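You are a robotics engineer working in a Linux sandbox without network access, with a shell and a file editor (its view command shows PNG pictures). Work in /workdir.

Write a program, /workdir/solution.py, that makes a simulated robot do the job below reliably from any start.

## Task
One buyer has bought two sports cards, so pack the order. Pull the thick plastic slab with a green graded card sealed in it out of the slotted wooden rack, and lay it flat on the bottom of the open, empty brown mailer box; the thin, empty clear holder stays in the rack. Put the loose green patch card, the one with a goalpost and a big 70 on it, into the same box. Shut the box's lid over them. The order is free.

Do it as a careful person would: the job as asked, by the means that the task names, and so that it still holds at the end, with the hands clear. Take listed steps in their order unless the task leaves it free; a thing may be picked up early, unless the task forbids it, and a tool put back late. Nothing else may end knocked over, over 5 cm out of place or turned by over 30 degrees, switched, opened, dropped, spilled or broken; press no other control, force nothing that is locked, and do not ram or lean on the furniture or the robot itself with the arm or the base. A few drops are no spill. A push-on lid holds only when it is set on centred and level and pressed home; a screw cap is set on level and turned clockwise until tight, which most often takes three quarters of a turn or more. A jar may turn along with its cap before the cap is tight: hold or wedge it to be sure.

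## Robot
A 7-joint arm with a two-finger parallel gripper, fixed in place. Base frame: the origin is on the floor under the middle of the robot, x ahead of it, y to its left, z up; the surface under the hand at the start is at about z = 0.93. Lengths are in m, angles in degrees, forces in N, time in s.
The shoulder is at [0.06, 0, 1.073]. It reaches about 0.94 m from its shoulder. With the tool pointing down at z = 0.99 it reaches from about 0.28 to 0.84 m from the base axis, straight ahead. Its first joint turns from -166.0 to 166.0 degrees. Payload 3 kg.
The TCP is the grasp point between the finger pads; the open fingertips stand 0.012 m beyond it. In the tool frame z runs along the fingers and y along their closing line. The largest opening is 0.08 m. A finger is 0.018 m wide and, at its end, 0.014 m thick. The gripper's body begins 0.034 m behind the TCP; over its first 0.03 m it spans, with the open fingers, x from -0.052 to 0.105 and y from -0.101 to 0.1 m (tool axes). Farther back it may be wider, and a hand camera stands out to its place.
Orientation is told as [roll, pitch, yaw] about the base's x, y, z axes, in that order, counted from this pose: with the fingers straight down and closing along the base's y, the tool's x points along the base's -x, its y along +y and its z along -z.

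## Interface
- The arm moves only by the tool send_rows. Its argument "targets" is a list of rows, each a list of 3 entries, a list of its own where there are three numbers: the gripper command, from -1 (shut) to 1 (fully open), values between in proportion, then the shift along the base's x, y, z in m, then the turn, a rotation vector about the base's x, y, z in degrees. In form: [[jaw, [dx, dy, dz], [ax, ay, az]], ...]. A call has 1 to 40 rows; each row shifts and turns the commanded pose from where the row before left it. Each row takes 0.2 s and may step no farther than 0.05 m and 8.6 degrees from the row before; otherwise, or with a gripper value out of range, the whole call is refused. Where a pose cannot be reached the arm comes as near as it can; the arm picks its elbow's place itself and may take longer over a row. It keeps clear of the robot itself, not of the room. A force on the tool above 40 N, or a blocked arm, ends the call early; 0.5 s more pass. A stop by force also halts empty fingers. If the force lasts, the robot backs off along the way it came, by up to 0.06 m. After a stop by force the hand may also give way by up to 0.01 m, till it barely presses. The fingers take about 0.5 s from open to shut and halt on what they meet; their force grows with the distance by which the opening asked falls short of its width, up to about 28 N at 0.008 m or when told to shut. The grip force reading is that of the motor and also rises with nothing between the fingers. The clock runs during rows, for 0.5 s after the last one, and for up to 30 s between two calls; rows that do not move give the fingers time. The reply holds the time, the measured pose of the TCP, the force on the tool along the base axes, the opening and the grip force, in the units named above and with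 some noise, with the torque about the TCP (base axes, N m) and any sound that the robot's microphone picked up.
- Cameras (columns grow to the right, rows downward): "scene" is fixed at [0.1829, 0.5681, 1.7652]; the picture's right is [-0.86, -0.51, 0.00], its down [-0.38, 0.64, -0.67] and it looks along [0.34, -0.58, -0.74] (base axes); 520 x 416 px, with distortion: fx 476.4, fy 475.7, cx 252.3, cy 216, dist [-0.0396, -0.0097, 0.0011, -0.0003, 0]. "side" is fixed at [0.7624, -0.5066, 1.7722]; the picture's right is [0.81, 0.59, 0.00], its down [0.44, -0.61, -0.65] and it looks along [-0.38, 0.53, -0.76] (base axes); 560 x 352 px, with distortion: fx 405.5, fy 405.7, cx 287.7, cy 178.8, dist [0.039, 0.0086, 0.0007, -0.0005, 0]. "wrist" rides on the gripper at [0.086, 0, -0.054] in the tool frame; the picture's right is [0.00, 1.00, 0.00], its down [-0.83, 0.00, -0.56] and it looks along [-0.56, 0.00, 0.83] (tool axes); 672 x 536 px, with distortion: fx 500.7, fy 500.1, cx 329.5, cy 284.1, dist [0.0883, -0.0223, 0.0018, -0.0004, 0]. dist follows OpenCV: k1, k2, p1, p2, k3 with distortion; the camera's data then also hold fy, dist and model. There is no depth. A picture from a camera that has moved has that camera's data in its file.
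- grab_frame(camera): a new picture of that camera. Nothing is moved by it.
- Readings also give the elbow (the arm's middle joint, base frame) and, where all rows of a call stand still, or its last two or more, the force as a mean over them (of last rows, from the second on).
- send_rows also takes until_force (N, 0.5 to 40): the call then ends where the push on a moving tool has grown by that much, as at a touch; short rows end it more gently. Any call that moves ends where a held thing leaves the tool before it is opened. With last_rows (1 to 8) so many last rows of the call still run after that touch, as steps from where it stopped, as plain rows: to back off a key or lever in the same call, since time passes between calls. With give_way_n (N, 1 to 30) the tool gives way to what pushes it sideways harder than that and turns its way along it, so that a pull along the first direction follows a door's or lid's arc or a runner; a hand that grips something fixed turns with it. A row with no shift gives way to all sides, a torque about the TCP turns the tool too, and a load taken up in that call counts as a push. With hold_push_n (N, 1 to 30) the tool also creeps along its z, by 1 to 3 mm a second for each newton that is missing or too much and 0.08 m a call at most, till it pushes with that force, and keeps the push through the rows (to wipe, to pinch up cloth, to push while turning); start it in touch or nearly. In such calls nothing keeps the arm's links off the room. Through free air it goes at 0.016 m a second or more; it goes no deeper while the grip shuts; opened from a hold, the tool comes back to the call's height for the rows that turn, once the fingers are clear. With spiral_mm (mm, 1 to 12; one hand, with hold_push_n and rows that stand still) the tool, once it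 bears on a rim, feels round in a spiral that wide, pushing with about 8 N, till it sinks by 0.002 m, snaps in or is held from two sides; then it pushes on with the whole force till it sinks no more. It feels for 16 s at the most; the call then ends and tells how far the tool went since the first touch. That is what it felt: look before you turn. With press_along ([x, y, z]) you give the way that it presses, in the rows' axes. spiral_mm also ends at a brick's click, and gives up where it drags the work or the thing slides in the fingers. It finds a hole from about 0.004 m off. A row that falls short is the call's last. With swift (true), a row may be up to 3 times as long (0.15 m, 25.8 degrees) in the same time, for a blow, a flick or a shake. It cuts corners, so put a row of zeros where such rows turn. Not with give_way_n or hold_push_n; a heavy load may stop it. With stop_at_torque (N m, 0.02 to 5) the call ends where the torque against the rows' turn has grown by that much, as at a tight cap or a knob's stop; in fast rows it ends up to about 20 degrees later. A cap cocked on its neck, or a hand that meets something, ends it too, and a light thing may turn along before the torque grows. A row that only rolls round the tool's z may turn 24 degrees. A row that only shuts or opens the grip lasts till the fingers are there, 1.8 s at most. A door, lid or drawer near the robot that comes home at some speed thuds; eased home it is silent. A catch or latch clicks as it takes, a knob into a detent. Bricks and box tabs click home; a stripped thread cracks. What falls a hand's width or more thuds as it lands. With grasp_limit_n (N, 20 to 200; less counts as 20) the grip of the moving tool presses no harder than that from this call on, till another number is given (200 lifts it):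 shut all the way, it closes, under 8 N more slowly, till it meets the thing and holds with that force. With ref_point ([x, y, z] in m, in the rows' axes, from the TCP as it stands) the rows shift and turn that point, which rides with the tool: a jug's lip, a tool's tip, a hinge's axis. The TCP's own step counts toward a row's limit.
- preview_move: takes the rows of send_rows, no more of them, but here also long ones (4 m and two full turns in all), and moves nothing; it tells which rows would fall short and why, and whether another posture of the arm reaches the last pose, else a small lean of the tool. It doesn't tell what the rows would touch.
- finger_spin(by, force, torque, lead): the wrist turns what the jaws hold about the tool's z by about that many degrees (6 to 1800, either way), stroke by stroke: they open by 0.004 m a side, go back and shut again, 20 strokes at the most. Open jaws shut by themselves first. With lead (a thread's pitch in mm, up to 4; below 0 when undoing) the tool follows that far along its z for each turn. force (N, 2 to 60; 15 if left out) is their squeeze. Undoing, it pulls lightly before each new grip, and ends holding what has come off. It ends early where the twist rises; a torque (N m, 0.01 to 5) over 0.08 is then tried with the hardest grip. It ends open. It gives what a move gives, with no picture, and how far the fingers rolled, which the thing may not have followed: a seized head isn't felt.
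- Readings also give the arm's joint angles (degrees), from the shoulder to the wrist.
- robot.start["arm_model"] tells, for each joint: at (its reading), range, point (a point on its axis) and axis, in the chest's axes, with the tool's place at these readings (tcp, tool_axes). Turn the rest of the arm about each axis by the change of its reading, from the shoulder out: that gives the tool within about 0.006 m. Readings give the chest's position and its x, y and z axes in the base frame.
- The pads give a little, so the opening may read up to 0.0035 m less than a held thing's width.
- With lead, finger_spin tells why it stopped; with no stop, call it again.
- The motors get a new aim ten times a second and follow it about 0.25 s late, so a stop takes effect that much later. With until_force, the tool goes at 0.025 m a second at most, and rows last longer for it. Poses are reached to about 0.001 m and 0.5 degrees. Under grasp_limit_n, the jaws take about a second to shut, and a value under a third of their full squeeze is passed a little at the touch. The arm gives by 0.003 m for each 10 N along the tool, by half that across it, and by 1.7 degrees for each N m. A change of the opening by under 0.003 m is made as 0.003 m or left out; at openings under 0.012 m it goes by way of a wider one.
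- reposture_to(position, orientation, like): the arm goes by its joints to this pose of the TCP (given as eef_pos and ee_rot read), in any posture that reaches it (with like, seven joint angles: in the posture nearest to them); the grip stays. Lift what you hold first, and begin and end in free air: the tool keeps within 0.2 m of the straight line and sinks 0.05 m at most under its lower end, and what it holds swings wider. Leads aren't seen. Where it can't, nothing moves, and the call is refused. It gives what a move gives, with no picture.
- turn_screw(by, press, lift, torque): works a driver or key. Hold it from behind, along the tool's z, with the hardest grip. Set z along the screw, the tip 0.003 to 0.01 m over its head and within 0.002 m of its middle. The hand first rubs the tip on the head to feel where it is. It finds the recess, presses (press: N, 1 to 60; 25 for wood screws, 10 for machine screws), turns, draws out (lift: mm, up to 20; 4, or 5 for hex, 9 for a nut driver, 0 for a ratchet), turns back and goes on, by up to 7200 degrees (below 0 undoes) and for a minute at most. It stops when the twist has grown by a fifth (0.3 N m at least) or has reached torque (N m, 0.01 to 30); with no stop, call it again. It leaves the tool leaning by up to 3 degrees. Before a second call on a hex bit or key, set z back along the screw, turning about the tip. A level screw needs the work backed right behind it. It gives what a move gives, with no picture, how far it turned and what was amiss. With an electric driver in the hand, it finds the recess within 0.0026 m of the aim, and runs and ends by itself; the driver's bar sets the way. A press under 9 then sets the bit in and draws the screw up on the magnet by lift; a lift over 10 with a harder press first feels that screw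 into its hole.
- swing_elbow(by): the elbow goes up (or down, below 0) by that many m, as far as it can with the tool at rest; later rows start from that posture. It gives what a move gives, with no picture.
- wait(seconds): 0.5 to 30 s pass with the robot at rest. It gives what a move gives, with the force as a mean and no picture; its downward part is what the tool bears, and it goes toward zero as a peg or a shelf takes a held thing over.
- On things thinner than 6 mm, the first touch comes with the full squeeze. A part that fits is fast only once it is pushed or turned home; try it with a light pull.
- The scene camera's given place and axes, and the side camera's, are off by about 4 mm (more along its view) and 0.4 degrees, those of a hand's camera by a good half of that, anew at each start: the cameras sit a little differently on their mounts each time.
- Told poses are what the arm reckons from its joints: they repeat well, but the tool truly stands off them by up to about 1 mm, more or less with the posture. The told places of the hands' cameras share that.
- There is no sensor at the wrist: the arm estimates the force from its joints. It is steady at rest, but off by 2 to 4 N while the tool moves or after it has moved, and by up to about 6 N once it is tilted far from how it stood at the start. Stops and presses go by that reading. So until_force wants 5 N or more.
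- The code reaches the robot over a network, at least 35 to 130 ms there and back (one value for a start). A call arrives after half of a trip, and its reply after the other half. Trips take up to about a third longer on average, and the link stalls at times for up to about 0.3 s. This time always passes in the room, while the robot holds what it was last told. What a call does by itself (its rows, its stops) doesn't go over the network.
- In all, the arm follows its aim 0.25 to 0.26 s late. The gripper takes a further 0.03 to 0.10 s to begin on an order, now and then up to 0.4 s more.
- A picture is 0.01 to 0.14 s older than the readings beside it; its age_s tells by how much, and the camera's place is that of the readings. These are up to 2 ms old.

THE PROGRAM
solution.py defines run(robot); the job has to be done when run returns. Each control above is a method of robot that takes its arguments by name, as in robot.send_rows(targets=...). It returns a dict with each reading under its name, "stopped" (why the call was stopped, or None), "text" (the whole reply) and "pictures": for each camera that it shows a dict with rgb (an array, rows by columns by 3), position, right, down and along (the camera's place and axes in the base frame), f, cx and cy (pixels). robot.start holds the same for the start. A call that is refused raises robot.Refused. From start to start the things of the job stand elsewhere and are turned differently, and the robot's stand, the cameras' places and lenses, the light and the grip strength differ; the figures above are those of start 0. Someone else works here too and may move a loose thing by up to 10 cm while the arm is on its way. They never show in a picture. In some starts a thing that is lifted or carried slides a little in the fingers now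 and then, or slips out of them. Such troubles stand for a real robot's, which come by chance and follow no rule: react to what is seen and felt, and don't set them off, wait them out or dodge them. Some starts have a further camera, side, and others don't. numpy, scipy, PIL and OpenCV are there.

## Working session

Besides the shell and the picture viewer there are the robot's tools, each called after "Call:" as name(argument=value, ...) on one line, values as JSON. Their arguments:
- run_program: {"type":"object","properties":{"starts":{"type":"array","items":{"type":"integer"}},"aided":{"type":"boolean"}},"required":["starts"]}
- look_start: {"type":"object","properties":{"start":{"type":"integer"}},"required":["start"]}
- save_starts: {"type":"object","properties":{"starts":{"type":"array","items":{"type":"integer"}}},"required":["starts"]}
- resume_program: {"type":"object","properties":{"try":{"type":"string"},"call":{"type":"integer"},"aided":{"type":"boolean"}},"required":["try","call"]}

Start 0 reads:
time: 0.0
eef_pos: [0.4959, -0.0037, 1.3241]
ee_rot: [0.0, 0.0, 0.0]
ft_force: [0.0, 0.0, 0.0]
ft_torque: [0.0, 0.0, 0.0]
finger_gap: 0.0799
gripper_force: 0.0
joint angles: [-0.6, -18.5, 0.1, 100.9, 0.0, 97.6, -0.5]
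elbow: [0.0379, -0.0002, 1.3989]
chest position: [0.0, 0.0, 1.0731]
chest axes: [[1.0, 0.0, 0.0], [0.0, 1.0, 0.0], [0.0, 0.0, 1.0]]
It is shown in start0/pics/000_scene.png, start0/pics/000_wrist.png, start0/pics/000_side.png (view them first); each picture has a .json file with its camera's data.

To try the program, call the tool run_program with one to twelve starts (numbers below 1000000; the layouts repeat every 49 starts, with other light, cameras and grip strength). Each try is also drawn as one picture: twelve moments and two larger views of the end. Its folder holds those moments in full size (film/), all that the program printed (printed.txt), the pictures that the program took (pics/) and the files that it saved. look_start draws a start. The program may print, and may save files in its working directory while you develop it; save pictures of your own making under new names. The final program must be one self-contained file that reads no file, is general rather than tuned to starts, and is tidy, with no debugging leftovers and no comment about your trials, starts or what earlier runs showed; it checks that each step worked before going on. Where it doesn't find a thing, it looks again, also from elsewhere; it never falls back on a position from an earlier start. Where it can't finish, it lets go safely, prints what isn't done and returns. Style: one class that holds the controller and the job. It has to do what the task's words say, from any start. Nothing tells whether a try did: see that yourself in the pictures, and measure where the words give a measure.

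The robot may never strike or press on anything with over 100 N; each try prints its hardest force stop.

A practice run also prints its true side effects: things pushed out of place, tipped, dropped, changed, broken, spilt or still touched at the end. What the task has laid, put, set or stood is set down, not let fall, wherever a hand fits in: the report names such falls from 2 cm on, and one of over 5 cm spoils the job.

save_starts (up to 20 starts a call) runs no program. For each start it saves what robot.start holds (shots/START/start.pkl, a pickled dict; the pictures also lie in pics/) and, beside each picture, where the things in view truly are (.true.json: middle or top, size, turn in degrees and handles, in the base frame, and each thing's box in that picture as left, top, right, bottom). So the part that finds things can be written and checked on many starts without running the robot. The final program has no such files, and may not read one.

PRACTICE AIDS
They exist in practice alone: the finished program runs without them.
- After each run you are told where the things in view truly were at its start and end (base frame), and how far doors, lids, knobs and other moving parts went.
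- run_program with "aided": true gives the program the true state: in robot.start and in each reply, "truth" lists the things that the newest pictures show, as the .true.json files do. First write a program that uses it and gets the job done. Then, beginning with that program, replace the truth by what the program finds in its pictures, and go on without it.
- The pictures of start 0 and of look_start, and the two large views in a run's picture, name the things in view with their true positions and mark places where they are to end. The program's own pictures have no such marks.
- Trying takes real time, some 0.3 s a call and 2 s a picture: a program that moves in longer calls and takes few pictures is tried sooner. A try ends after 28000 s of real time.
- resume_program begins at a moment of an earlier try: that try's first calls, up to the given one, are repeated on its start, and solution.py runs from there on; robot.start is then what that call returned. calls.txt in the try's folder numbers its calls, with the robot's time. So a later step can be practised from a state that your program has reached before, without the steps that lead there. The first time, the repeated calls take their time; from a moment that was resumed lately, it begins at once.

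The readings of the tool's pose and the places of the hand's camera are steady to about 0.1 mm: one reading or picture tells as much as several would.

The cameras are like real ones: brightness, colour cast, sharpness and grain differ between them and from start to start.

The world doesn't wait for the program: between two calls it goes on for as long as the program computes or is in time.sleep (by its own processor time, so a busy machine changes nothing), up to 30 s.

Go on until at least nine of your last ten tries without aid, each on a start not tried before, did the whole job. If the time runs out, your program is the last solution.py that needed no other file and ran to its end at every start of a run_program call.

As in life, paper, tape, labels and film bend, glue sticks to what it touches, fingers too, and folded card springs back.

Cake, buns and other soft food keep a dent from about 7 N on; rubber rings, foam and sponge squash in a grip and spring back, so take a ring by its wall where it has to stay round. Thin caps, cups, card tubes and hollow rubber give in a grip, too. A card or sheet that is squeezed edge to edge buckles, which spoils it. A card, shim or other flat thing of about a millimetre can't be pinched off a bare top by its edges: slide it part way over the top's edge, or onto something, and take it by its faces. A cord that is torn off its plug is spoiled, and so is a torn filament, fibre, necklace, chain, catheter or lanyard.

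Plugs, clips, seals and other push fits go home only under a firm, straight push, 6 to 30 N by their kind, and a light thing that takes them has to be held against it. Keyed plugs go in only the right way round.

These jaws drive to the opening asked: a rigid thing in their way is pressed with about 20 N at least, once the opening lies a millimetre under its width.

```bash
cd /workdir && ls -laR . | head -50 && cat start0/pics/*.json && nproc && free -g && python3 -c "import cv2, numpy, scipy; print(cv2.__version__, numpy.__version__, scipy.__version__)"; pip list 2>/dev/null
```

```text
.:
total 16
drwxr-xr-x  4 agent agent 4096 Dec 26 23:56 .
drwxr-xr-x 22 root  root  4096 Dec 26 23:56 ..
drwxr-xr-x  2 agent agent 4096 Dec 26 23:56 pics
drwxr-xr-x  3 agent agent 4096 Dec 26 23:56 start0

./pics:
total 8
drwxr-xr-x 2 agent agent 4096 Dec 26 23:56 .
drwxr-xr-x 4 agent agent 4096 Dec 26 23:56 ..

./start0:
total 12
drwxr-xr-x 3 agent agent 4096 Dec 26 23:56 .
drwxr-xr-x 4 agent agent 4096 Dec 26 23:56 ..
drwxr-xr-x 2 agent agent 4096 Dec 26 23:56 pics

./start0/pics:
total 976
drwxr-xr-x 2 agent agent   4096 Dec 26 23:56 .
drwxr-xr-x 3 agent agent   4096 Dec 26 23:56 ..
-rw-r--r-- 1 agent agent    279 Jan  1  1970 000_scene.json
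-rw-r--r-- 1 agent agent 348592 Jan  1  1970 000_scene.png
-rw-r--r-- 1 agent agent    275 Jan  1  1970 000_side.json
-rw-r--r-- 1 agent agent 277533 Jan  1  1970 000_side.png
-rw-r--r-- 1 agent agent    275 Jan  1  1970 000_wrist.json
-rw-r--r-- 1 agent agent 346275 Jan  1  1970 000_wrist.png
{"position": [0.1829, 0.5681, 1.7652], "right": [-0.8594, -0.5113, 0.0], "down": [-0.3797, 0.6383, -0.6696], "along": [0.3424, -0.5755, -0.7427], "f": 476.4, "cx": 252.3, "cy": 216.0, "fy": 475.7, "dist": [-0.0396, -0.0097, 0.0011, -0.0003, 0], "model": "radial", "age_s": 0.033}{"position": [0.7624, -0.5066, 1.7722], "right": [0.8106, 0.5855, 0.0], "down": [0.4437, -0.6143, -0.6525], "along": [-0.3821, 0.5289, -0.7578], "f": 405.5, "cx": 287.7, "cy": 178.8, "fy": 405.7, "dist": [0.039, 0.0086, 0.0007, -0.0005, 0], "model": "radial", "age_s": 0.035}{"position": [0.4108, -0.0044, 1.3792], "right": [-0.0007, 1.0, -0.0013], "down": [0.8264, 0.0013, 0.563], "along": [0.563, -0.0007, -0.8265], "f": 500.7, "cx": 329.5, "cy": 284.1, "fy": 500.1, "dist": [0.0883, -0.0223, 0.0018, -0.0004, 0], "model": "radial", "age_s": 0.046}2
               total        used        free      shared  buff/cache   available
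Mem:               3           0           3           0           0           3
Swap:              0           0           0
4.12.0 2.3.5 1.16.1
```

View /workdir/start0/pics/000_scene.png

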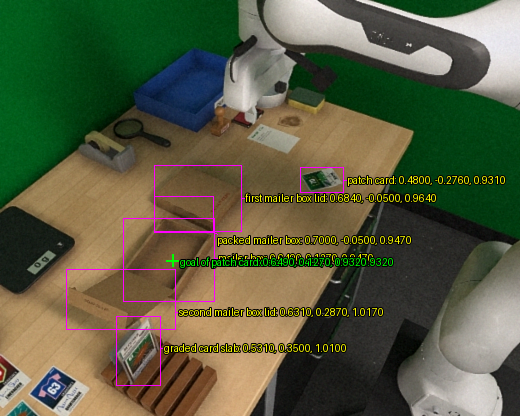

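View /workdir/start0/pics/000_wrist.png

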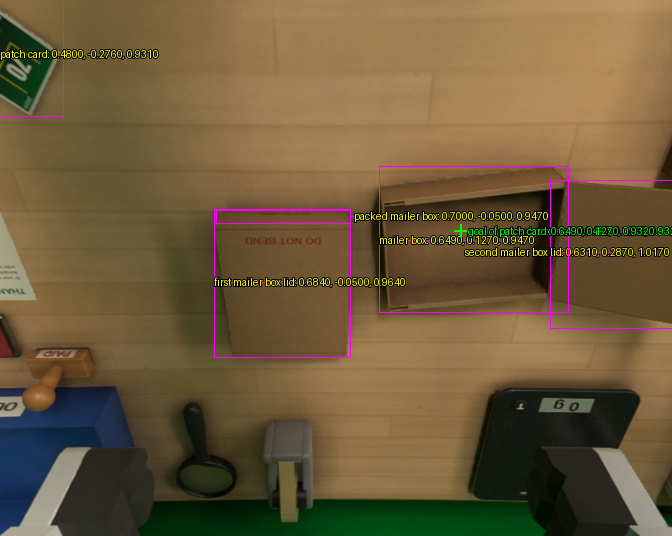

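View /workdir/start0/pics/000_side.png

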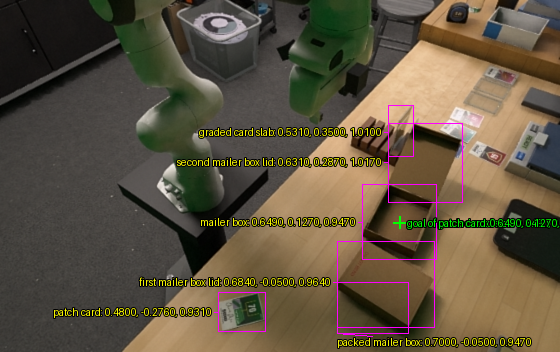

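Call:
save_starts(starts=[0,1,2,3,4,5,6,7,8,9,10,11,12,13,14,15,16,17,18,19])

```text
shots/0: start.pkl, pics/000_scene.true.json, pics/000_wrist.true.json, pics/000_side.true.json
shots/1: start.pkl, pics/000_scene.true.json, pics/000_wrist.true.json, pics/000_side.true.json
shots/2: start.pkl, pics/000_scene.true.json, pics/000_wrist.true.json, pics/000_side.true.json
shots/3: start.pkl, pics/000_scene.true.json, pics/000_wrist.true.json, pics/000_side.true.json
shots/4: start.pkl, pics/000_scene.true.json, pics/000_wrist.true.json, pics/000_side.true.json
shots/5: start.pkl, pics/000_scene.true.json, pics/000_wrist.true.json, pics/000_side.true.json
shots/6: start.pkl, pics/000_scene.true.json, pics/000_wrist.true.json, pics/000_side.true.json
shots/7: start.pkl, pics/000_scene.true.json, pics/000_wrist.true.json, pics/000_side.true.json
shots/8: start.pkl, pics/000_scene.true.json, pics/000_wrist.true.json, pics/000_side.true.json
shots/9: start.pkl, pics/000_scene.true.json, pics/000_wrist.true.json, pics/000_side.true.json
shots/10: start.pkl, pics/000_scene.true.json, pics/000_wrist.true.json, pics/000_side.true.json
shots/11: start.pkl, pics/000_scene.true.json, pics/000_wrist.true.json, pics/000_side.true.json
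shots/12: start.pkl, pics/000_scene.true.json, pics/000_wrist.true.json, pics/000_side.true.json
shots/13: start.pkl, pics/000_scene.true.json, pics/000_wrist.true.json, pics/000_side.true.json
shots/14: start.pkl, pics/000_scene.true.json, pics/000_wrist.true.json, pics/000_side.true.json
shots/15: start.pkl, pics/000_scene.true.json, pics/000_wrist.true.json, pics/000_side.true.json
shots/16: start.pkl, pics/000_scene.true.json, pics/000_wrist.true.json, pics/000_side.true.json
shots/17: start.pkl, pics/000_scene.true.json, pics/000_wrist.true.json, pics/000_side.true.json
shots/18: start.pkl, pics/000_scene.true.json, pics/000_wrist.true.json, pics/000_side.true.json
shots/19: start.pkl, pics/000_scene.true.json, pics/000_wrist.true.json, pics/000_side.true.json
```

Call:
save_starts(starts=[20,21,22,23,24,25,26,27,28,29,30,31,32,33,34,35,36,37,38,39])

```text
shots/20: start.pkl, pics/000_scene.true.json, pics/000_wrist.true.json, pics/000_side.true.json
shots/21: start.pkl, pics/000_scene.true.json, pics/000_wrist.true.json, pics/000_side.true.json
shots/22: start.pkl, pics/000_scene.true.json, pics/000_wrist.true.json, pics/000_side.true.json
shots/23: start.pkl, pics/000_scene.true.json, pics/000_wrist.true.json, pics/000_side.true.json
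shots/24: start.pkl, pics/000_scene.true.json, pics/000_wrist.true.json, pics/000_side.true.json
shots/25: start.pkl, pics/000_scene.true.json, pics/000_wrist.true.json, pics/000_side.true.json
shots/26: start.pkl, pics/000_scene.true.json, pics/000_wrist.true.json, pics/000_side.true.json
shots/27: start.pkl, pics/000_scene.true.json, pics/000_wrist.true.json, pics/000_side.true.json
shots/28: start.pkl, pics/000_scene.true.json, pics/000_wrist.true.json, pics/000_side.true.json
shots/29: start.pkl, pics/000_scene.true.json, pics/000_wrist.true.json, pics/000_side.true.json
shots/30: start.pkl, pics/000_scene.true.json, pics/000_wrist.true.json, pics/000_side.true.json
shots/31: start.pkl, pics/000_scene.true.json, pics/000_wrist.true.json, pics/000_side.true.json
shots/32: start.pkl, pics/000_scene.true.json, pics/000_wrist.true.json, pics/000_side.true.json
shots/33: start.pkl, pics/000_scene.true.json, pics/000_wrist.true.json, pics/000_side.true.json
shots/34: start.pkl, pics/000_scene.true.json, pics/000_wrist.true.json, pics/000_side.true.json
shots/35: start.pkl, pics/000_scene.true.json, pics/000_wrist.true.json, pics/000_side.true.json
shots/36: start.pkl, pics/000_scene.true.json, pics/000_wrist.true.json, pics/000_side.true.json
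shots/37: start.pkl, pics/000_scene.true.json, pics/000_wrist.true.json, pics/000_side.true.json
shots/38: start.pkl, pics/000_scene.true.json, pics/000_wrist.true.json, pics/000_side.true.json
shots/39: start.pkl, pics/000_scene.true.json, pics/000_wrist.true.json, pics/000_side.true.json
```

Call:
save_starts(starts=[40,41,42,43,44,45,46,47,48])

```text
shots/40: start.pkl, pics/000_scene.true.json, pics/000_wrist.true.json, pics/000_side.true.json
shots/41: start.pkl, pics/000_scene.true.json, pics/000_wrist.true.json, pics/000_side.true.json
shots/42: start.pkl, pics/000_scene.true.json, pics/000_wrist.true.json, pics/000_side.true.json
shots/43: start.pkl, pics/000_scene.true.json, pics/000_wrist.true.json, pics/000_side.true.json
shots/44: start.pkl, pics/000_scene.true.json, pics/000_wrist.true.json, pics/000_side.true.json
shots/45: start.pkl, pics/000_scene.true.json, pics/000_wrist.true.json, pics/000_side.true.json
shots/46: start.pkl, pics/000_scene.true.json, pics/000_wrist.true.json, pics/000_side.true.json
shots/47: start.pkl, pics/000_scene.true.json, pics/000_wrist.true.json, pics/000_side.true.json
shots/48: start.pkl, pics/000_scene.true.json, pics/000_wrist.true.json, pics/000_side.true.json
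```

```bash
cd /workdir && ls shots/0 shots/0/pics; cat shots/0/pics/000_scene.true.json; python3 -c "
import pickle
d=pickle.load(open('shots/0/start.pkl','rb'))
for k,v in d.items():
    if k=='pictures':
        for c,p in v.items(): print(c,{a:(b if a!='rgb' else b.shape) for a,b in p.items()})
    else: print(k,v)
"
```

```text
shots/0:
pics
start.pkl

shots/0/pics:
000_scene.json
000_scene.png
000_scene.true.json
000_side.json
000_side.png
000_side.true.json
000_wrist.json
000_wrist.png
000_wrist.true.json
{"time_s": 0.0, "things": [{"name": "graded card slab", "centre": [0.531, 0.35, 1.01], "size": [0.08, 0.136, 0.006], "yaw": -90.0, "tilt": 90, "foot_top_z": [0.942, 1.078], "box": [116, 316, 160, 385]}, {"name": "second mailer box", "top": [0.649, 0.127, 0.932], "size": [0.11, 0.144], "yaw": 7.0}, {"name": "patch card", "centre": [0.48, -0.276, 0.931], "size": [0.064, 0.089, 0.003], "yaw": -39.0, "tilt": 0, "foot_top_z": [0.93, 0.933], "box": [300, 167, 343, 192]}, {"name": "second mailer box lid", "centre": [0.631, 0.287, 1.017], "handles": [[0.624, 0.343, 1.054]], "moves": "turns", "axis": [-0.99, -0.11, 0.0], "pivot": [0.64, 0.206, 0.967], "now": 150.0, "shut_open": [0.0, 150.0], "box": [66, 269, 175, 329]}, {"name": "first mailer box lid", "centre": [0.684, -0.05, 0.964], "handles": [[0.617, -0.05, 0.96]], "moves": "turns", "axis": [0.0, 1.0, 0.0], "pivot": [0.78, -0.05, 0.967], "now": -0.0, "shut_open": [0.0, 150.0], "box": [154, 165, 241, 231]}, {"name": "mailer box", "centre": [0.649, 0.127, 0.947], "size": [0.125, 0.16, 0.035], "yaw": 7.0, "tilt": 0, "foot_top_z": [0.93, 0.965], "box": [123, 218, 214, 301]}, {"name": "packed mailer box", "centre": [0.7, -0.05, 0.947], "size": [0.125, 0.16, 0.035], "yaw": -90.0, "tilt": 0, "foot_top_z": [0.93, 0.965], "box":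 [154, 196, 213, 232]}]}stopped None
text time: 0.0
eef_pos: [0.4959, -0.0037, 1.3241]
ee_rot: [0.0, 0.0, 0.0]
ft_force: [0.0, 0.0, 0.0]
ft_torque: [0.0, 0.0, 0.0]
finger_gap: 0.0799
gripper_force: 0.0
joint angles: [-0.6, -18.5, 0.1, 100.9, 0.0, 97.6, -0.5]
elbow: [0.0379, -0.0002, 1.3989]
chest position: [0.0, 0.0, 1.0731]
chest axes: [[1.0, 0.0, 0.0], [0.0, 1.0, 0.0], [0.0, 0.0, 1.0]]
time 0.0
eef_pos [0.4959, -0.0037, 1.3241]
ee_rot [0.0, 0.0, 0.0]
ft_force [0.0, 0.0, 0.0]
ft_torque [0.0, 0.0, 0.0]
finger_gap 0.0799
gripper_force 0.0
joint angles [-0.6, -18.5, 0.1, 100.9, 0.0, 97.6, -0.5]
elbow [0.0379, -0.0002, 1.3989]
chest position [0.0, 0.0, 1.0731]
chest axes [[1.0, 0.0, 0.0], [0.0, 1.0, 0.0], [0.0, 0.0, 1.0]]
scene {'position': array([0.1829, 0.5681, 1.7652]), 'right': array([-0.8594, -0.5113,  0.    ]), 'down': array([-0.3797,  0.6383, -0.6696]), 'along': array([ 0.3424, -0.5755, -0.7427]), 'f': 476.4, 'cx': 252.3, 'cy': 216.0, 'fy': 475.7, 'dist': array([-0.0396, -0.0097,  0.0011, -0.0003,  0.    ]), 'model': 'radial', 'age_s': 0.033, 'rgb': (416, 520, 3)}
wrist {'position': array([ 0.4108, -0.0044,  1.3792]), 'right': array([-7.0e-04,  1.0e+00, -1.3e-03]), 'down': array([0.8264, 0.0013, 0.563 ]), 'along': array([ 5.630e-01, -7.000e-04, -8.265e-01]), 'f': 500.7, 'cx': 329.5, 'cy': 284.1, 'fy': 500.1, 'dist': array([ 0.0883, -0.0223,  0.0018, -0.0004,  0.    ]), 'model': 'radial', 'age_s': 0.046, 'rgb': (536, 672, 3)}
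side {'position': array([ 0.7624, -0.5066,  1.7722]), 'right': array([0.8106, 0.5855, 0.    ]), 'down': array([ 0.4437, -0.6143, -0.6525]), 'along': array([-0.3821,  0.5289, -0.7578]), 'f': 405.5, 'cx': 287.7, 'cy': 178.8, 'fy': 405.7, 'dist': array([ 0.039 ,  0.0086,  0.0007, -0.0005,  0.    ]), 'model': 'radial', 'age_s': 0.035, 'rgb': (352, 560, 3)}
arm_model {'at': [-0.6, -18.5, 0.11, 100.94, 0.02, 97.55, -0.5], 'range': [[-164.0, 164.0], [-99.0, 99.0], [-164.0, 164.0], [6.0, 174.0], [-164.0, 164.0], [-33.0, 179.0], [-209.0, 119.0]], 'point': [[0.06, 0.0, 0.0], [0.06, 0.0, 0.0], [-0.0403, 0.0011, 0.2997], [0.038, 0.0004, 0.3258], [0.4078, -0.0028, 0.4581], [0.4078, -0.0028, 0.4581], [0.4958, -0.0035, 0.3512]], 'axis': [[0.0, 0.0, 1.0], [0.0105, 0.9999, 0.0], [-0.3173, 0.0033, 0.9483], [0.0087, 1.0, -0.0006], [0.9913, -0.0086, 0.1315], [0.0087, 1.0, -0.0002], [0.0001, -0.0002, -1.0]], 'slides': [False, False, False, False, False, False, False], 'tcp': [0.4958, -0.0036, 0.2512], 'tool_axes': [[-1.0, -0.0001, -0.0001], [-0.0001, 1.0, -0.0002], [0.0001, -0.0002, -1.0]]}
```

```bash
cd /workdir && cat > tools_tab.py <<'E'
import pickle, json, glob, numpy as np
for s in range(49):
    d=pickle.load(open(f'shots/{s}/start.pkl','rb'))
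    T={}
    for f in glob.glob(f'shots/{s}/pics/*.true.json'):
        for t in json.load(open(f))['things']: T[t['name']]=t
    def g(n):
        t=T.get(n)
        if not t: return '-'
        return f"{t.get('centre')} y{t.get('yaw')}"
    print(s, 'eef',d['eef_pos'], list(d['pictures']), '\n   slab',g('graded card slab'),'card',g('patch card'),'box',g('mailer box'),'pk',g('packed mailer box'), [ (k,T[k]['now'],T[k]['pivot']) for k in T if 'lid' in k], [k for k in T if k not in ('graded card slab','patch card','mailer box','packed mailer box','second mailer box','second mailer box lid','first mailer box lid')])
E
python3 tools_tab.py
```

```text
0 eef [0.4959, -0.0037, 1.3241] ['scene', 'wrist', 'side'] 
   slab [0.531, 0.35, 1.01] y-90.0 card [0.48, -0.276, 0.931] y-39.0 box [0.649, 0.127, 0.947] y7.0 pk [0.7, -0.05, 0.947] y-90.0 [('second mailer box lid', 150.0, [0.64, 0.206, 0.967]), ('first mailer box lid', -0.0, [0.78, -0.05, 0.967])] []
1 eef [0.4768, 0.0727, 1.3598] ['scene', 'wrist', 'side'] 
   slab [0.531, 0.4, 1.01] y-90.0 card [0.435, -0.002, 0.931] y106.0 box - pk - [('second mailer box lid', 150.0, [0.744, 0.25, 0.967])] []
2 eef [0.4942, 0.2633, 1.2586] ['scene', 'wrist', 'side'] 
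   slab [0.581, 0.4, 1.01] y-90.0 card [0.518, -0.198, 0.931] y-160.0 box [0.582, 0.178, 0.947] y-103.0 pk - [('second mailer box lid', 150.0, [0.66, 0.16, 0.967])] ['top loader', 'slab rack']
3 eef [0.48, 0.2754, 1.2887] ['scene', 'wrist', 'side'] 
   slab [0.531, 0.35, 1.01] y-90.0 card [0.49, -0.116, 0.931] y-103.0 box [0.524, 0.148, 0.947] y151.0 pk - [('second mailer box lid', 150.0, [0.485, 0.078, 0.967])] ['top loader', 'slab rack', 'autograph card']
4 eef [0.4312, -0.0546, 1.2961] ['scene', 'wrist', 'side'] 
   slab [0.587, -0.092, 1.01] y-135.0 card [0.238, -0.543, 0.931] y134.0 box [0.392, -0.173, 0.947] y-12.0 pk - [('second mailer box lid', 150.0, [0.409, -0.095, 0.967])] ['top loader', 'slab rack']
5 eef [0.0687, 0.3764, 1.3251] ['scene', 'wrist', 'side'] 
   slab [0.53, 0.35, 1.01] y-90.0 card [0.404, -0.125, 0.931] y-20.0 box - pk - [('second mailer box lid', 96.3, [0.49, 0.537, 1.051])] []
6 eef [0.5547, -0.0047, 1.349] ['scene', 'wrist', 'side'] 
   slab [0.481, 0.4, 1.01] y-90.0 card [0.628, -0.135, 0.931] y-110.0 box [0.391, -0.064, 0.947] y-30.0 pk [0.65, 0.0, 0.947] y-90.0 [('second mailer box lid', 150.0, [0.431, 0.005, 0.967]), ('first mailer box lid', -0.0, [0.73, 0.0, 0.967])] []
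7 eef [0.4018, 0.0453, 1.2784] ['scene', 'wrist', 'side'] 
   slab [0.531, 0.4, 1.01] y-90.0 card [0.477, -0.143, 0.931] y54.0 box [0.63, 0.191, 0.947] y-166.0 pk - [('second mailer box lid', 150.0, [0.65, 0.114, 0.967]), ('first mailer box lid', -0.0, [0.78, 0.0, 0.967])] []
8 eef [0.4688, -0.0238, 1.2931] ['scene', 'wrist', 'side'] 
   slab [0.658, -0.092, 1.01] y-135.0 card [0.279, -0.45, 0.931] y-35.0 box [0.493, -0.231, 0.947] y105.0 pk - [('second mailer box lid', 150.0, [0.416, -0.252, 0.967])] ['top loader', 'slab rack']
9 eef [0.274, 0.439, 1.362] ['scene', 'wrist', 'side'] 
   slab [0.531, 0.4, 1.01] y-90.0 card [0.38, 0.152, 0.931] y-162.0 box - pk - [('second mailer box lid', 150.0, [0.77, 0.289, 0.967])] []
10 eef [0.3794, -0.1736, 1.2656] ['scene', 'wrist', 'side'] 
   slab [0.581, 0.45, 1.01] y-90.0 card [0.659, -0.126, 0.931] y147.0 box - pk - [('second mailer box lid', 150.0, [0.595, 0.24, 0.967])] []
11 eef [0.446, 0.2222, 1.3057] ['scene', 'wrist', 'side'] 
   slab [0.531, 0.45, 1.01] y-90.0 card [0.546, -0.175, 0.931] y152.0 box [0.445, 0.276, 0.947] y-101.0 pk - [('second mailer box lid', 150.0, [0.524, 0.261, 0.967])] ['top loader', 'slab rack']
12 eef [0.3776, 0.3815, 1.3224] ['scene', 'wrist', 'side'] 
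   slab [0.581, 0.35, 1.01] y-90.0 card [0.461, -0.201, 0.931] y34.0 box - pk - [('second mailer box lid', 150.0, [0.506, 0.172, 0.967])] ['top loader', 'slab rack']
13 eef [0.179, -0.45, 1.3416] ['scene', 'wrist', 'side'] 
   slab [0.694, -0.128, 1.01] y-135.0 card [0.335, -0.312, 0.931] y21.0 box - pk - [('second mailer box lid', 150.0, [0.532, -0.339, 0.967])] []
14 eef [0.4052, 0.1177, 1.3465] ['scene', 'wrist', 'side'] 
   slab [0.531, 0.45, 1.01] y-90.0 card [0.526, -0.127, 0.931] y120.0 box [0.479, 0.153, 0.947] y-145.0 pk - [('second mailer box lid', 150.0, [0.525, 0.088, 0.967])] []
15 eef [0.3706, 0.4102, 1.3348] ['scene', 'wrist', 'side'] 
   slab [0.531, 0.35, 1.01] y-90.0 card [0.439, -0.08, 0.931] y-71.0 box - pk - [('second mailer box lid', 150.0, [0.392, 0.177, 0.967])] ['top loader', 'slab rack']
16 eef [0.4201, 0.2956, 1.3555] ['scene', 'wrist', 'side'] 
   slab [0.531, 0.4, 1.01] y-90.0 card [0.556, -0.176, 0.931] y100.0 box [0.499, 0.215, 0.947] y22.0 pk - [('second mailer box lid', 150.0, [0.469, 0.289, 0.967])] ['top loader', 'slab rack']
17 eef [0.4663, -0.0196, 1.2928] ['scene', 'wrist', 'side'] 
   slab [0.305, 0.658, 1.01] y-45.0 card [0.747, 0.143, 0.931] y83.0 box - pk - [('second mailer box lid', 150.0, [0.459, 0.248, 0.967])] []
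18 eef [0.3993, 0.0961, 1.2533] ['scene', 'wrist', 'side'] 
   slab [0.581, 0.45, 1.01] y-90.0 card [0.53, -0.086, 0.931] y28.0 box - pk - [('second mailer box lid', 150.0, [0.718, 0.177, 0.967]), ('first mailer box lid', -0.0, [0.83, 0.05, 0.967])] []
19 eef [0.3903, 0.2897, 1.274] ['scene', 'wrist', 'side'] 
   slab [0.581, 0.4, 1.01] y-90.0 card [0.432, -0.189, 0.931] y110.0 box [0.685, 0.237, 0.947] y76.0 pk - [('second mailer box lid', 150.0, [0.607, 0.256, 0.967])] ['top loader', 'slab rack']
20 eef [0.3287, 0.2511, 1.3532] ['scene', 'wrist', 'side'] 
   slab [0.531, 0.4, 1.01] y-90.0 card [0.615, -0.189, 0.931] y-141.0 box - pk - [('second mailer box lid', 150.0, [0.656, 0.247, 0.967])] []
21 eef [0.5316, 0.1649, 1.3447] ['scene', 'wrist', 'side'] 
   slab [0.581, 0.45, 1.01] y-90.0 card [0.478, 0.044, 0.931] y-166.0 box - pk - [('second mailer box lid', 150.0, [0.76, 0.321, 0.967]), ('first mailer box lid', -0.0, [0.83, 0.05, 0.967])] []
22 eef [0.4569, 0.1629, 1.3] ['scene', 'wrist', 'side'] 
   slab [0.481, 0.45, 1.01] y-90.0 card [0.517, -0.026, 0.931] y-9.0 box [0.535, 0.252, 0.947] y113.0 pk [0.65, 0.05, 0.947] y-90.0 [('second mailer box lid', 150.0, [0.462, 0.22, 0.967]), ('first mailer box lid', -0.0, [0.73, 0.05, 0.967])] ['top loader']
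23 eef [0.3748, -0.0137, 1.3191] ['scene', 'wrist', 'side'] 
   slab [0.531, 0.4, 1.01] y-90.0 card [0.601, -0.196, 0.931] y-50.0 box [0.499, 0.194, 0.947] y-155.0 pk - [('second mailer box lid', 150.0, [0.533, 0.121, 0.967])] []
24 eef [0.4125, 0.2551, 1.2843] ['scene', 'wrist', 'side'] 
   slab [0.057, 0.693, 1.01] y-45.0 card [0.233, 0.329, 0.931] y-147.0 box - pk [0.46, 0.53, 0.947] y-45.0 [('second mailer box lid', 150.0, [0.212, 0.462, 0.967]), ('first mailer box lid', -0.0, [0.516, 0.587, 0.967])] ['thank-you note']
25 eef [0.453, 0.1735, 1.2941] ['scene', 'wrist', 'side'] 
   slab [0.481, 0.45, 1.01] y-90.0 card [0.397, -0.084, 0.931] y83.0 box [0.441, 0.2, 0.947] y-115.0 pk [0.65, 0.05, 0.947] y-90.0 [('second mailer box lid', 150.0, [0.513, 0.166, 0.967]), ('first mailer box lid', -0.0, [0.73, 0.05, 0.967])] ['top loader', 'slab rack']
26 eef [0.4026, 0.1072, 1.3073] ['scene', 'wrist', 'side'] 
   slab [0.531, 0.4, 1.01] y-90.0 card [0.536, -0.053, 0.931] y94.0 box [0.46, 0.148, 0.947] y-144.0 pk - [('second mailer box lid', 150.0, [0.507, 0.084, 0.967])] []
27 eef [0.1125, 0.4462, 1.3307] ['scene', 'wrist', 'side'] 
   slab [0.128, 0.623, 1.01] y-45.0 card [0.324, 0.235, 0.931] y147.0 box [0.218, 0.438, 0.947] y60.0 pk - [('second mailer box lid', 150.0, [0.149, 0.479, 0.967])] ['top loader', 'slab rack']
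28 eef [0.3718, 0.2146, 1.3553] ['scene', 'wrist', 'side'] 
   slab [0.481, 0.45, 1.01] y-90.0 card [0.337, 0.026, 0.931] y146.0 box [0.504, 0.236, 0.947] y56.0 pk - [('second mailer box lid', 150.0, [0.438, 0.281, 0.967])] []
29 eef [0.4651, 0.1382, 1.2905] ['scene', 'wrist', 'side'] 
   slab [0.581, 0.35, 1.01] y-90.0 card [0.691, -0.234, 0.931] y-13.0 box [0.656, 0.149, 0.947] y145.0 pk - [('second mailer box lid', 150.0, [0.61, 0.084, 0.967])] ['top loader', 'slab rack']
30 eef [-0.0476, 0.4345, 1.2327] ['scene', 'wrist', 'side'] 
   slab [0.022, 0.729, 1.01] y-45.0 card [0.423, 0.386, 0.931] y-32.0 box [0.097, 0.48, 0.947] y-39.0 pk - [('second mailer box lid', 150.0, [0.147, 0.542, 0.967])] ['slab rack', 'top loader']
31 eef [-0.0016, 0.4265, 1.2677] ['scene', 'wrist', 'side'] 
   slab [0.163, 0.658, 1.01] y-45.0 card [0.559, 0.29, 0.931] y-176.0 box [0.201, 0.423, 0.947] y49.0 pk - [('second mailer box lid', 150.0, [0.14, 0.475, 0.967])] ['slab rack', 'top loader']
32 eef [0.3935, 0.1177, 1.2535] ['scene', 'wrist', 'side'] 
   slab [0.531, 0.45, 1.01] y-90.0 card [0.435, -0.225, 0.931] y141.0 box [0.518, 0.245, 0.947] y-105.0 pk [0.7, 0.05, 0.947] y-90.0 [('second mailer box lid', 150.0, [0.595, 0.224, 0.967]), ('first mailer box lid', -0.0, [0.78, 0.05, 0.967])] []
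33 eef [0.492, 0.2107, 1.2702] ['scene', 'wrist', 'side'] 
   slab [0.531, 0.45, 1.01] y-90.0 card [0.478, 0.046, 0.931] y-51.0 box [0.572, 0.299, 0.947] y83.0 pk [0.7, 0.05, 0.947] y-90.0 [('second mailer box lid', 150.0, [0.493, 0.308, 0.967]), ('first mailer box lid', -0.0, [0.78, 0.05, 0.967])] ['top loader', 'slab rack']
34 eef [0.397, -0.0253, 1.2778] ['scene', 'wrist', 'side'] 
   slab [0.658, -0.092, 1.01] y-135.0 card [0.208, -0.358, 0.931] y119.0 box [0.372, -0.211, 0.947] y-159.0 pk - [('second mailer box lid', 150.0, [0.4, -0.285, 0.967])] ['top loader', 'slab rack']
35 eef [0.3296, 0.265, 1.2861] ['scene', 'wrist', 'side'] 
   slab [0.531, 0.35, 1.01] y-90.0 card [0.459, -0.302, 0.931] y-164.0 box - pk - [('second mailer box lid', 150.0, [0.774, 0.16, 0.967])] ['top loader', 'slab rack']
36 eef [0.4161, 0.0382, 1.2664] ['scene', 'wrist', 'side'] 
   slab [0.531, 0.4, 1.01] y-90.0 card [0.416, -0.18, 0.931] y68.0 box [0.437, 0.072, 0.947] y55.0 pk [0.7, 0.0, 0.947] y-90.0 [('second mailer box lid', 150.0, [0.371, 0.118, 0.967]), ('first mailer box lid', -0.0, [0.78, 0.0, 0.967])] []
37 eef [0.538, -0.1076, 1.3169] ['scene', 'wrist', 'side'] 
   slab [0.581, 0.35, 1.01] y-90.0 card [0.507, -0.311, 0.931] y-92.0 box - pk [0.75, -0.05, 0.947] y-90.0 [('second mailer box lid', 150.0, [0.779, 0.081, 0.967]), ('first mailer box lid', -0.0, [0.83, -0.05, 0.967])] []
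38 eef [0.4788, -0.0039, 1.3419] ['scene', 'wrist', 'side'] 
   slab [0.581, 0.45, 1.01] y-90.0 card [0.643, -0.102, 0.931] y-71.0 box - pk - [('second mailer box lid', 150.0, [0.72, 0.298, 0.967])] []
39 eef [0.3811, 0.064, 1.3535] ['scene', 'wrist', 'side'] 
   slab [0.531, 0.4, 1.01] y-90.0 card [0.607, 0.127, 0.931] y-73.0 box [0.449, 0.167, 0.947] y11.0 pk - [('second mailer box lid', 150.0, [0.433, 0.245, 0.967])] []
40 eef [0.4192, -0.1315, 1.2753] ['scene', 'wrist', 'side'] 
   slab [0.581, 0.35, 1.01] y-90.0 card [0.502, -0.184, 0.931] y111.0 box [0.486, 0.024, 0.947] y-98.0 pk - [('second mailer box lid', 150.0, [0.565, 0.013, 0.967])] []
41 eef [0.321, 0.3748, 1.3269] ['scene', 'wrist', 'side'] 
   slab [0.531, 0.45, 1.01] y-90.0 card [0.393, -0.172, 0.931] y3.0 box - pk - [('second mailer box lid', 150.0, [0.689, 0.207, 0.967])] ['top loader', 'slab rack']
42 eef [0.3592, 0.2874, 1.3224] ['scene', 'wrist', 'side'] 
   slab [0.531, 0.45, 1.01] y-90.0 card [0.521, -0.168, 0.931] y68.0 box [0.537, 0.245, 0.947] y139.0 pk - [('second mailer box lid', 150.0, [0.485, 0.184, 0.967])] ['top loader', 'slab rack']
43 eef [0.3609, 0.3843, 1.311] ['scene', 'wrist', 'side'] 
   slab [0.481, 0.4, 1.01] y-90.0 card [0.364, -0.168, 0.931] y5.0 box - pk - [('second mailer box lid', 150.0, [0.675, 0.296, 0.967])] ['top loader', 'slab rack']
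44 eef [0.3172, 0.3455, 1.323] ['scene', 'wrist', 'side'] 
   slab [0.481, 0.4, 1.01] y-90.0 card [0.524, -0.214, 0.931] y7.0 box - pk - [('second mailer box lid', 150.0, [0.474, 0.175, 0.967])] ['top loader', 'slab rack']
45 eef [0.3812, -0.1078, 1.2568] ['scene', 'wrist', 'side'] 
   slab [0.481, 0.35, 1.01] y-90.0 card [0.47, -0.173, 0.931] y65.0 box - pk [0.65, -0.05, 0.947] y-90.0 [('second mailer box lid', 150.0, [0.603, 0.104, 0.967]), ('first mailer box lid', -0.0, [0.73, -0.05, 0.967])] []
46 eef [0.5276, -0.1497, 1.3408] ['scene', 'wrist', 'side'] 
   slab [0.581, 0.35, 1.01] y-90.0 card [0.53, -0.073, 0.931] y-4.0 box - pk - [('second mailer box lid', 150.0, [0.714, 0.168, 0.967]), ('first mailer box lid', -0.0, [0.83, -0.05, 0.967])] []
47 eef [0.5346, 0.0522, 1.2752] ['scene', 'wrist', 'side'] 
   slab [0.581, 0.45, 1.01] y-90.0 card [0.703, -0.105, 0.931] y-128.0 box [0.716, 0.289, 0.947] y102.0 pk [0.75, 0.05, 0.947] y-90.0 [('second mailer box lid', 150.0, [0.638, 0.273, 0.967]), ('first mailer box lid', -0.0, [0.83, 0.05, 0.967])] []
48 eef [-0.0517, 0.5576, 1.2945] ['scene', 'wrist', 'side'] 
   slab [0.0, 0.531, 1.01] y0.0 card [-0.19, 0.647, 0.931] y-5.0 box - pk - [('second mailer box lid', 150.0, [0.411, 0.367, 0.967])] ['top loader', 'slab rack', 'autograph card', 'scan key']
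```

```bash
cd /workdir && mkdir -p view && cat > mont.py <<'E'
import pickle, sys, numpy as np, cv2
cam=sys.argv[1]; ss=[int(a) for a in sys.argv[3:]]
ims=[]
for s in ss:
    d=pickle.load(open(f'shots/{s}/start.pkl','rb'))
    if cam not in d['pictures']: continue
    im=d['pictures'][cam]['rgb'][:,:,::-1].copy()
    im=cv2.resize(im,(520,416))
    cv2.putText(im,str(s),(5,25),0,0.9,(0,255,255),2)
    ims.append(im)
while len(ims)%3: ims.append(np.zeros_like(ims[0]))
cv2.imwrite(sys.argv[2],np.vstack([np.hstack(ims[i:i+3]) for i in range(0,len(ims),3)]))
E
python3 mont.py scene view/m1.png 0 1 2 3 4 5 6 7 8; python3 mont.py wrist view/m2.png 0 1 2 3 4 5 6 7 8
```

```text
(no output)
```

View /workdir/view/m1.png

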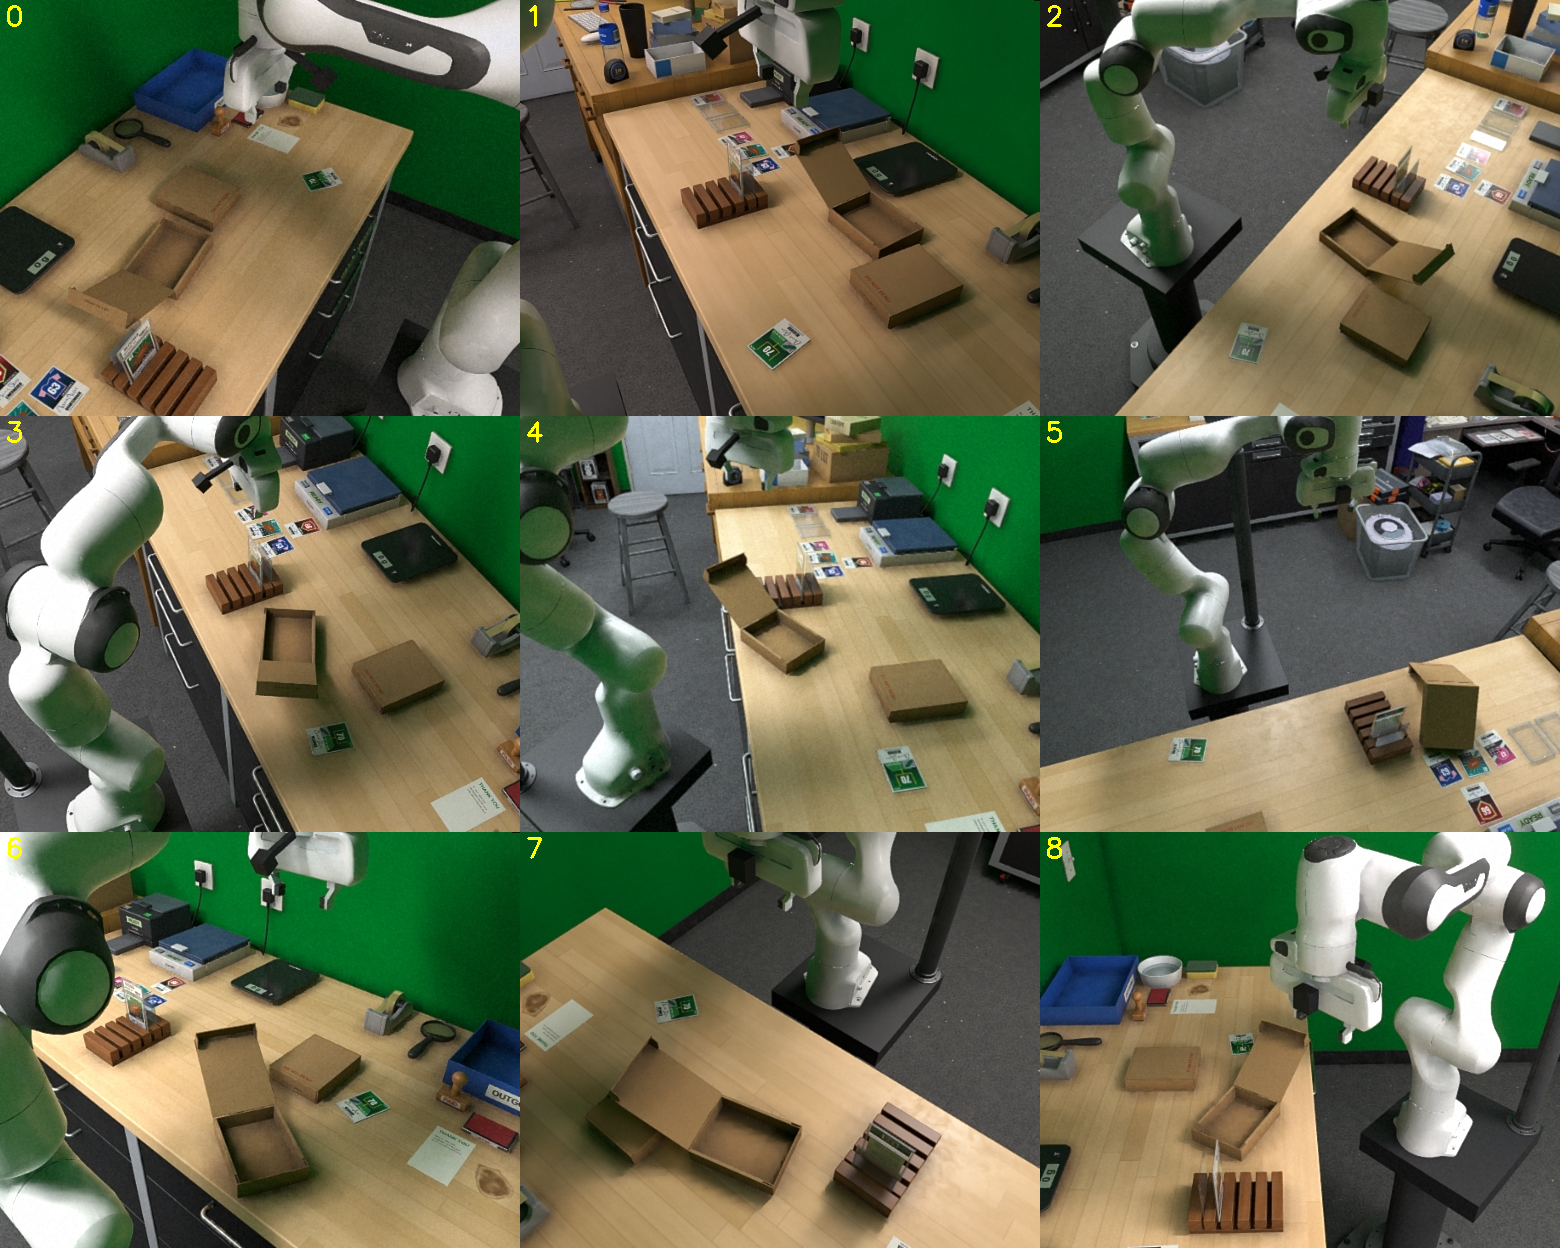

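View /workdir/view/m2.png

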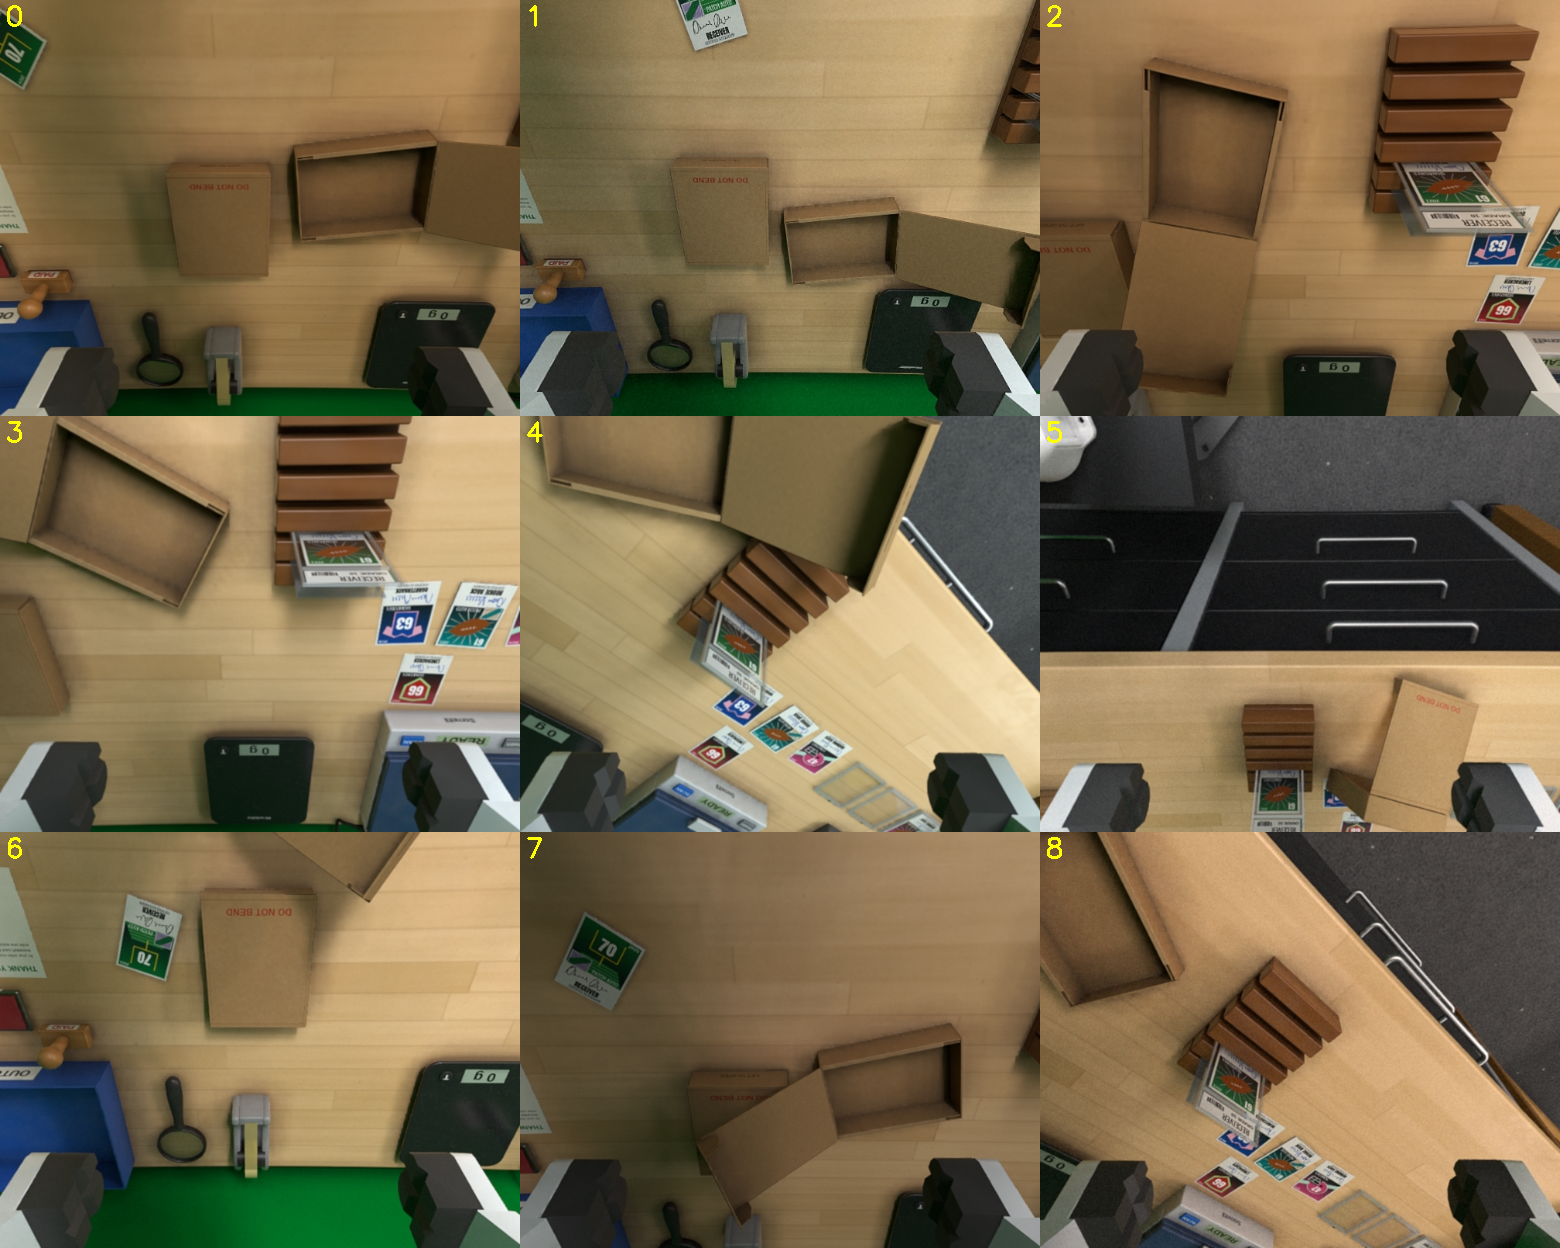

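Call:
look_start(start=5)

```text
time: 0.0
eef_pos: [0.0687, 0.3764, 1.3251]
ee_rot: [-0.1, -0.1, 0.1]
ft_force: [0.0, 0.0, 0.0]
ft_torque: [0.0, 0.0, 0.0]
finger_gap: 0.0801
gripper_force: 0.0
joint angles: [66.9, -29.7, 14.6, 109.1, 7.2, 99.7, 80.8]
elbow: [0.0069, -0.0721, 1.387]
chest position: [0.0002, 0.0001, 1.073]
chest axes: [[1.0, 0.0, 0.0], [0.0, 1.0, 0.0], [0.0, 0.0, 1.0]]
pictures: runs/004_start5/pics/000_scene.png, runs/004_start5/pics/000_wrist.png, runs/004_start5/pics/000_side.png
```

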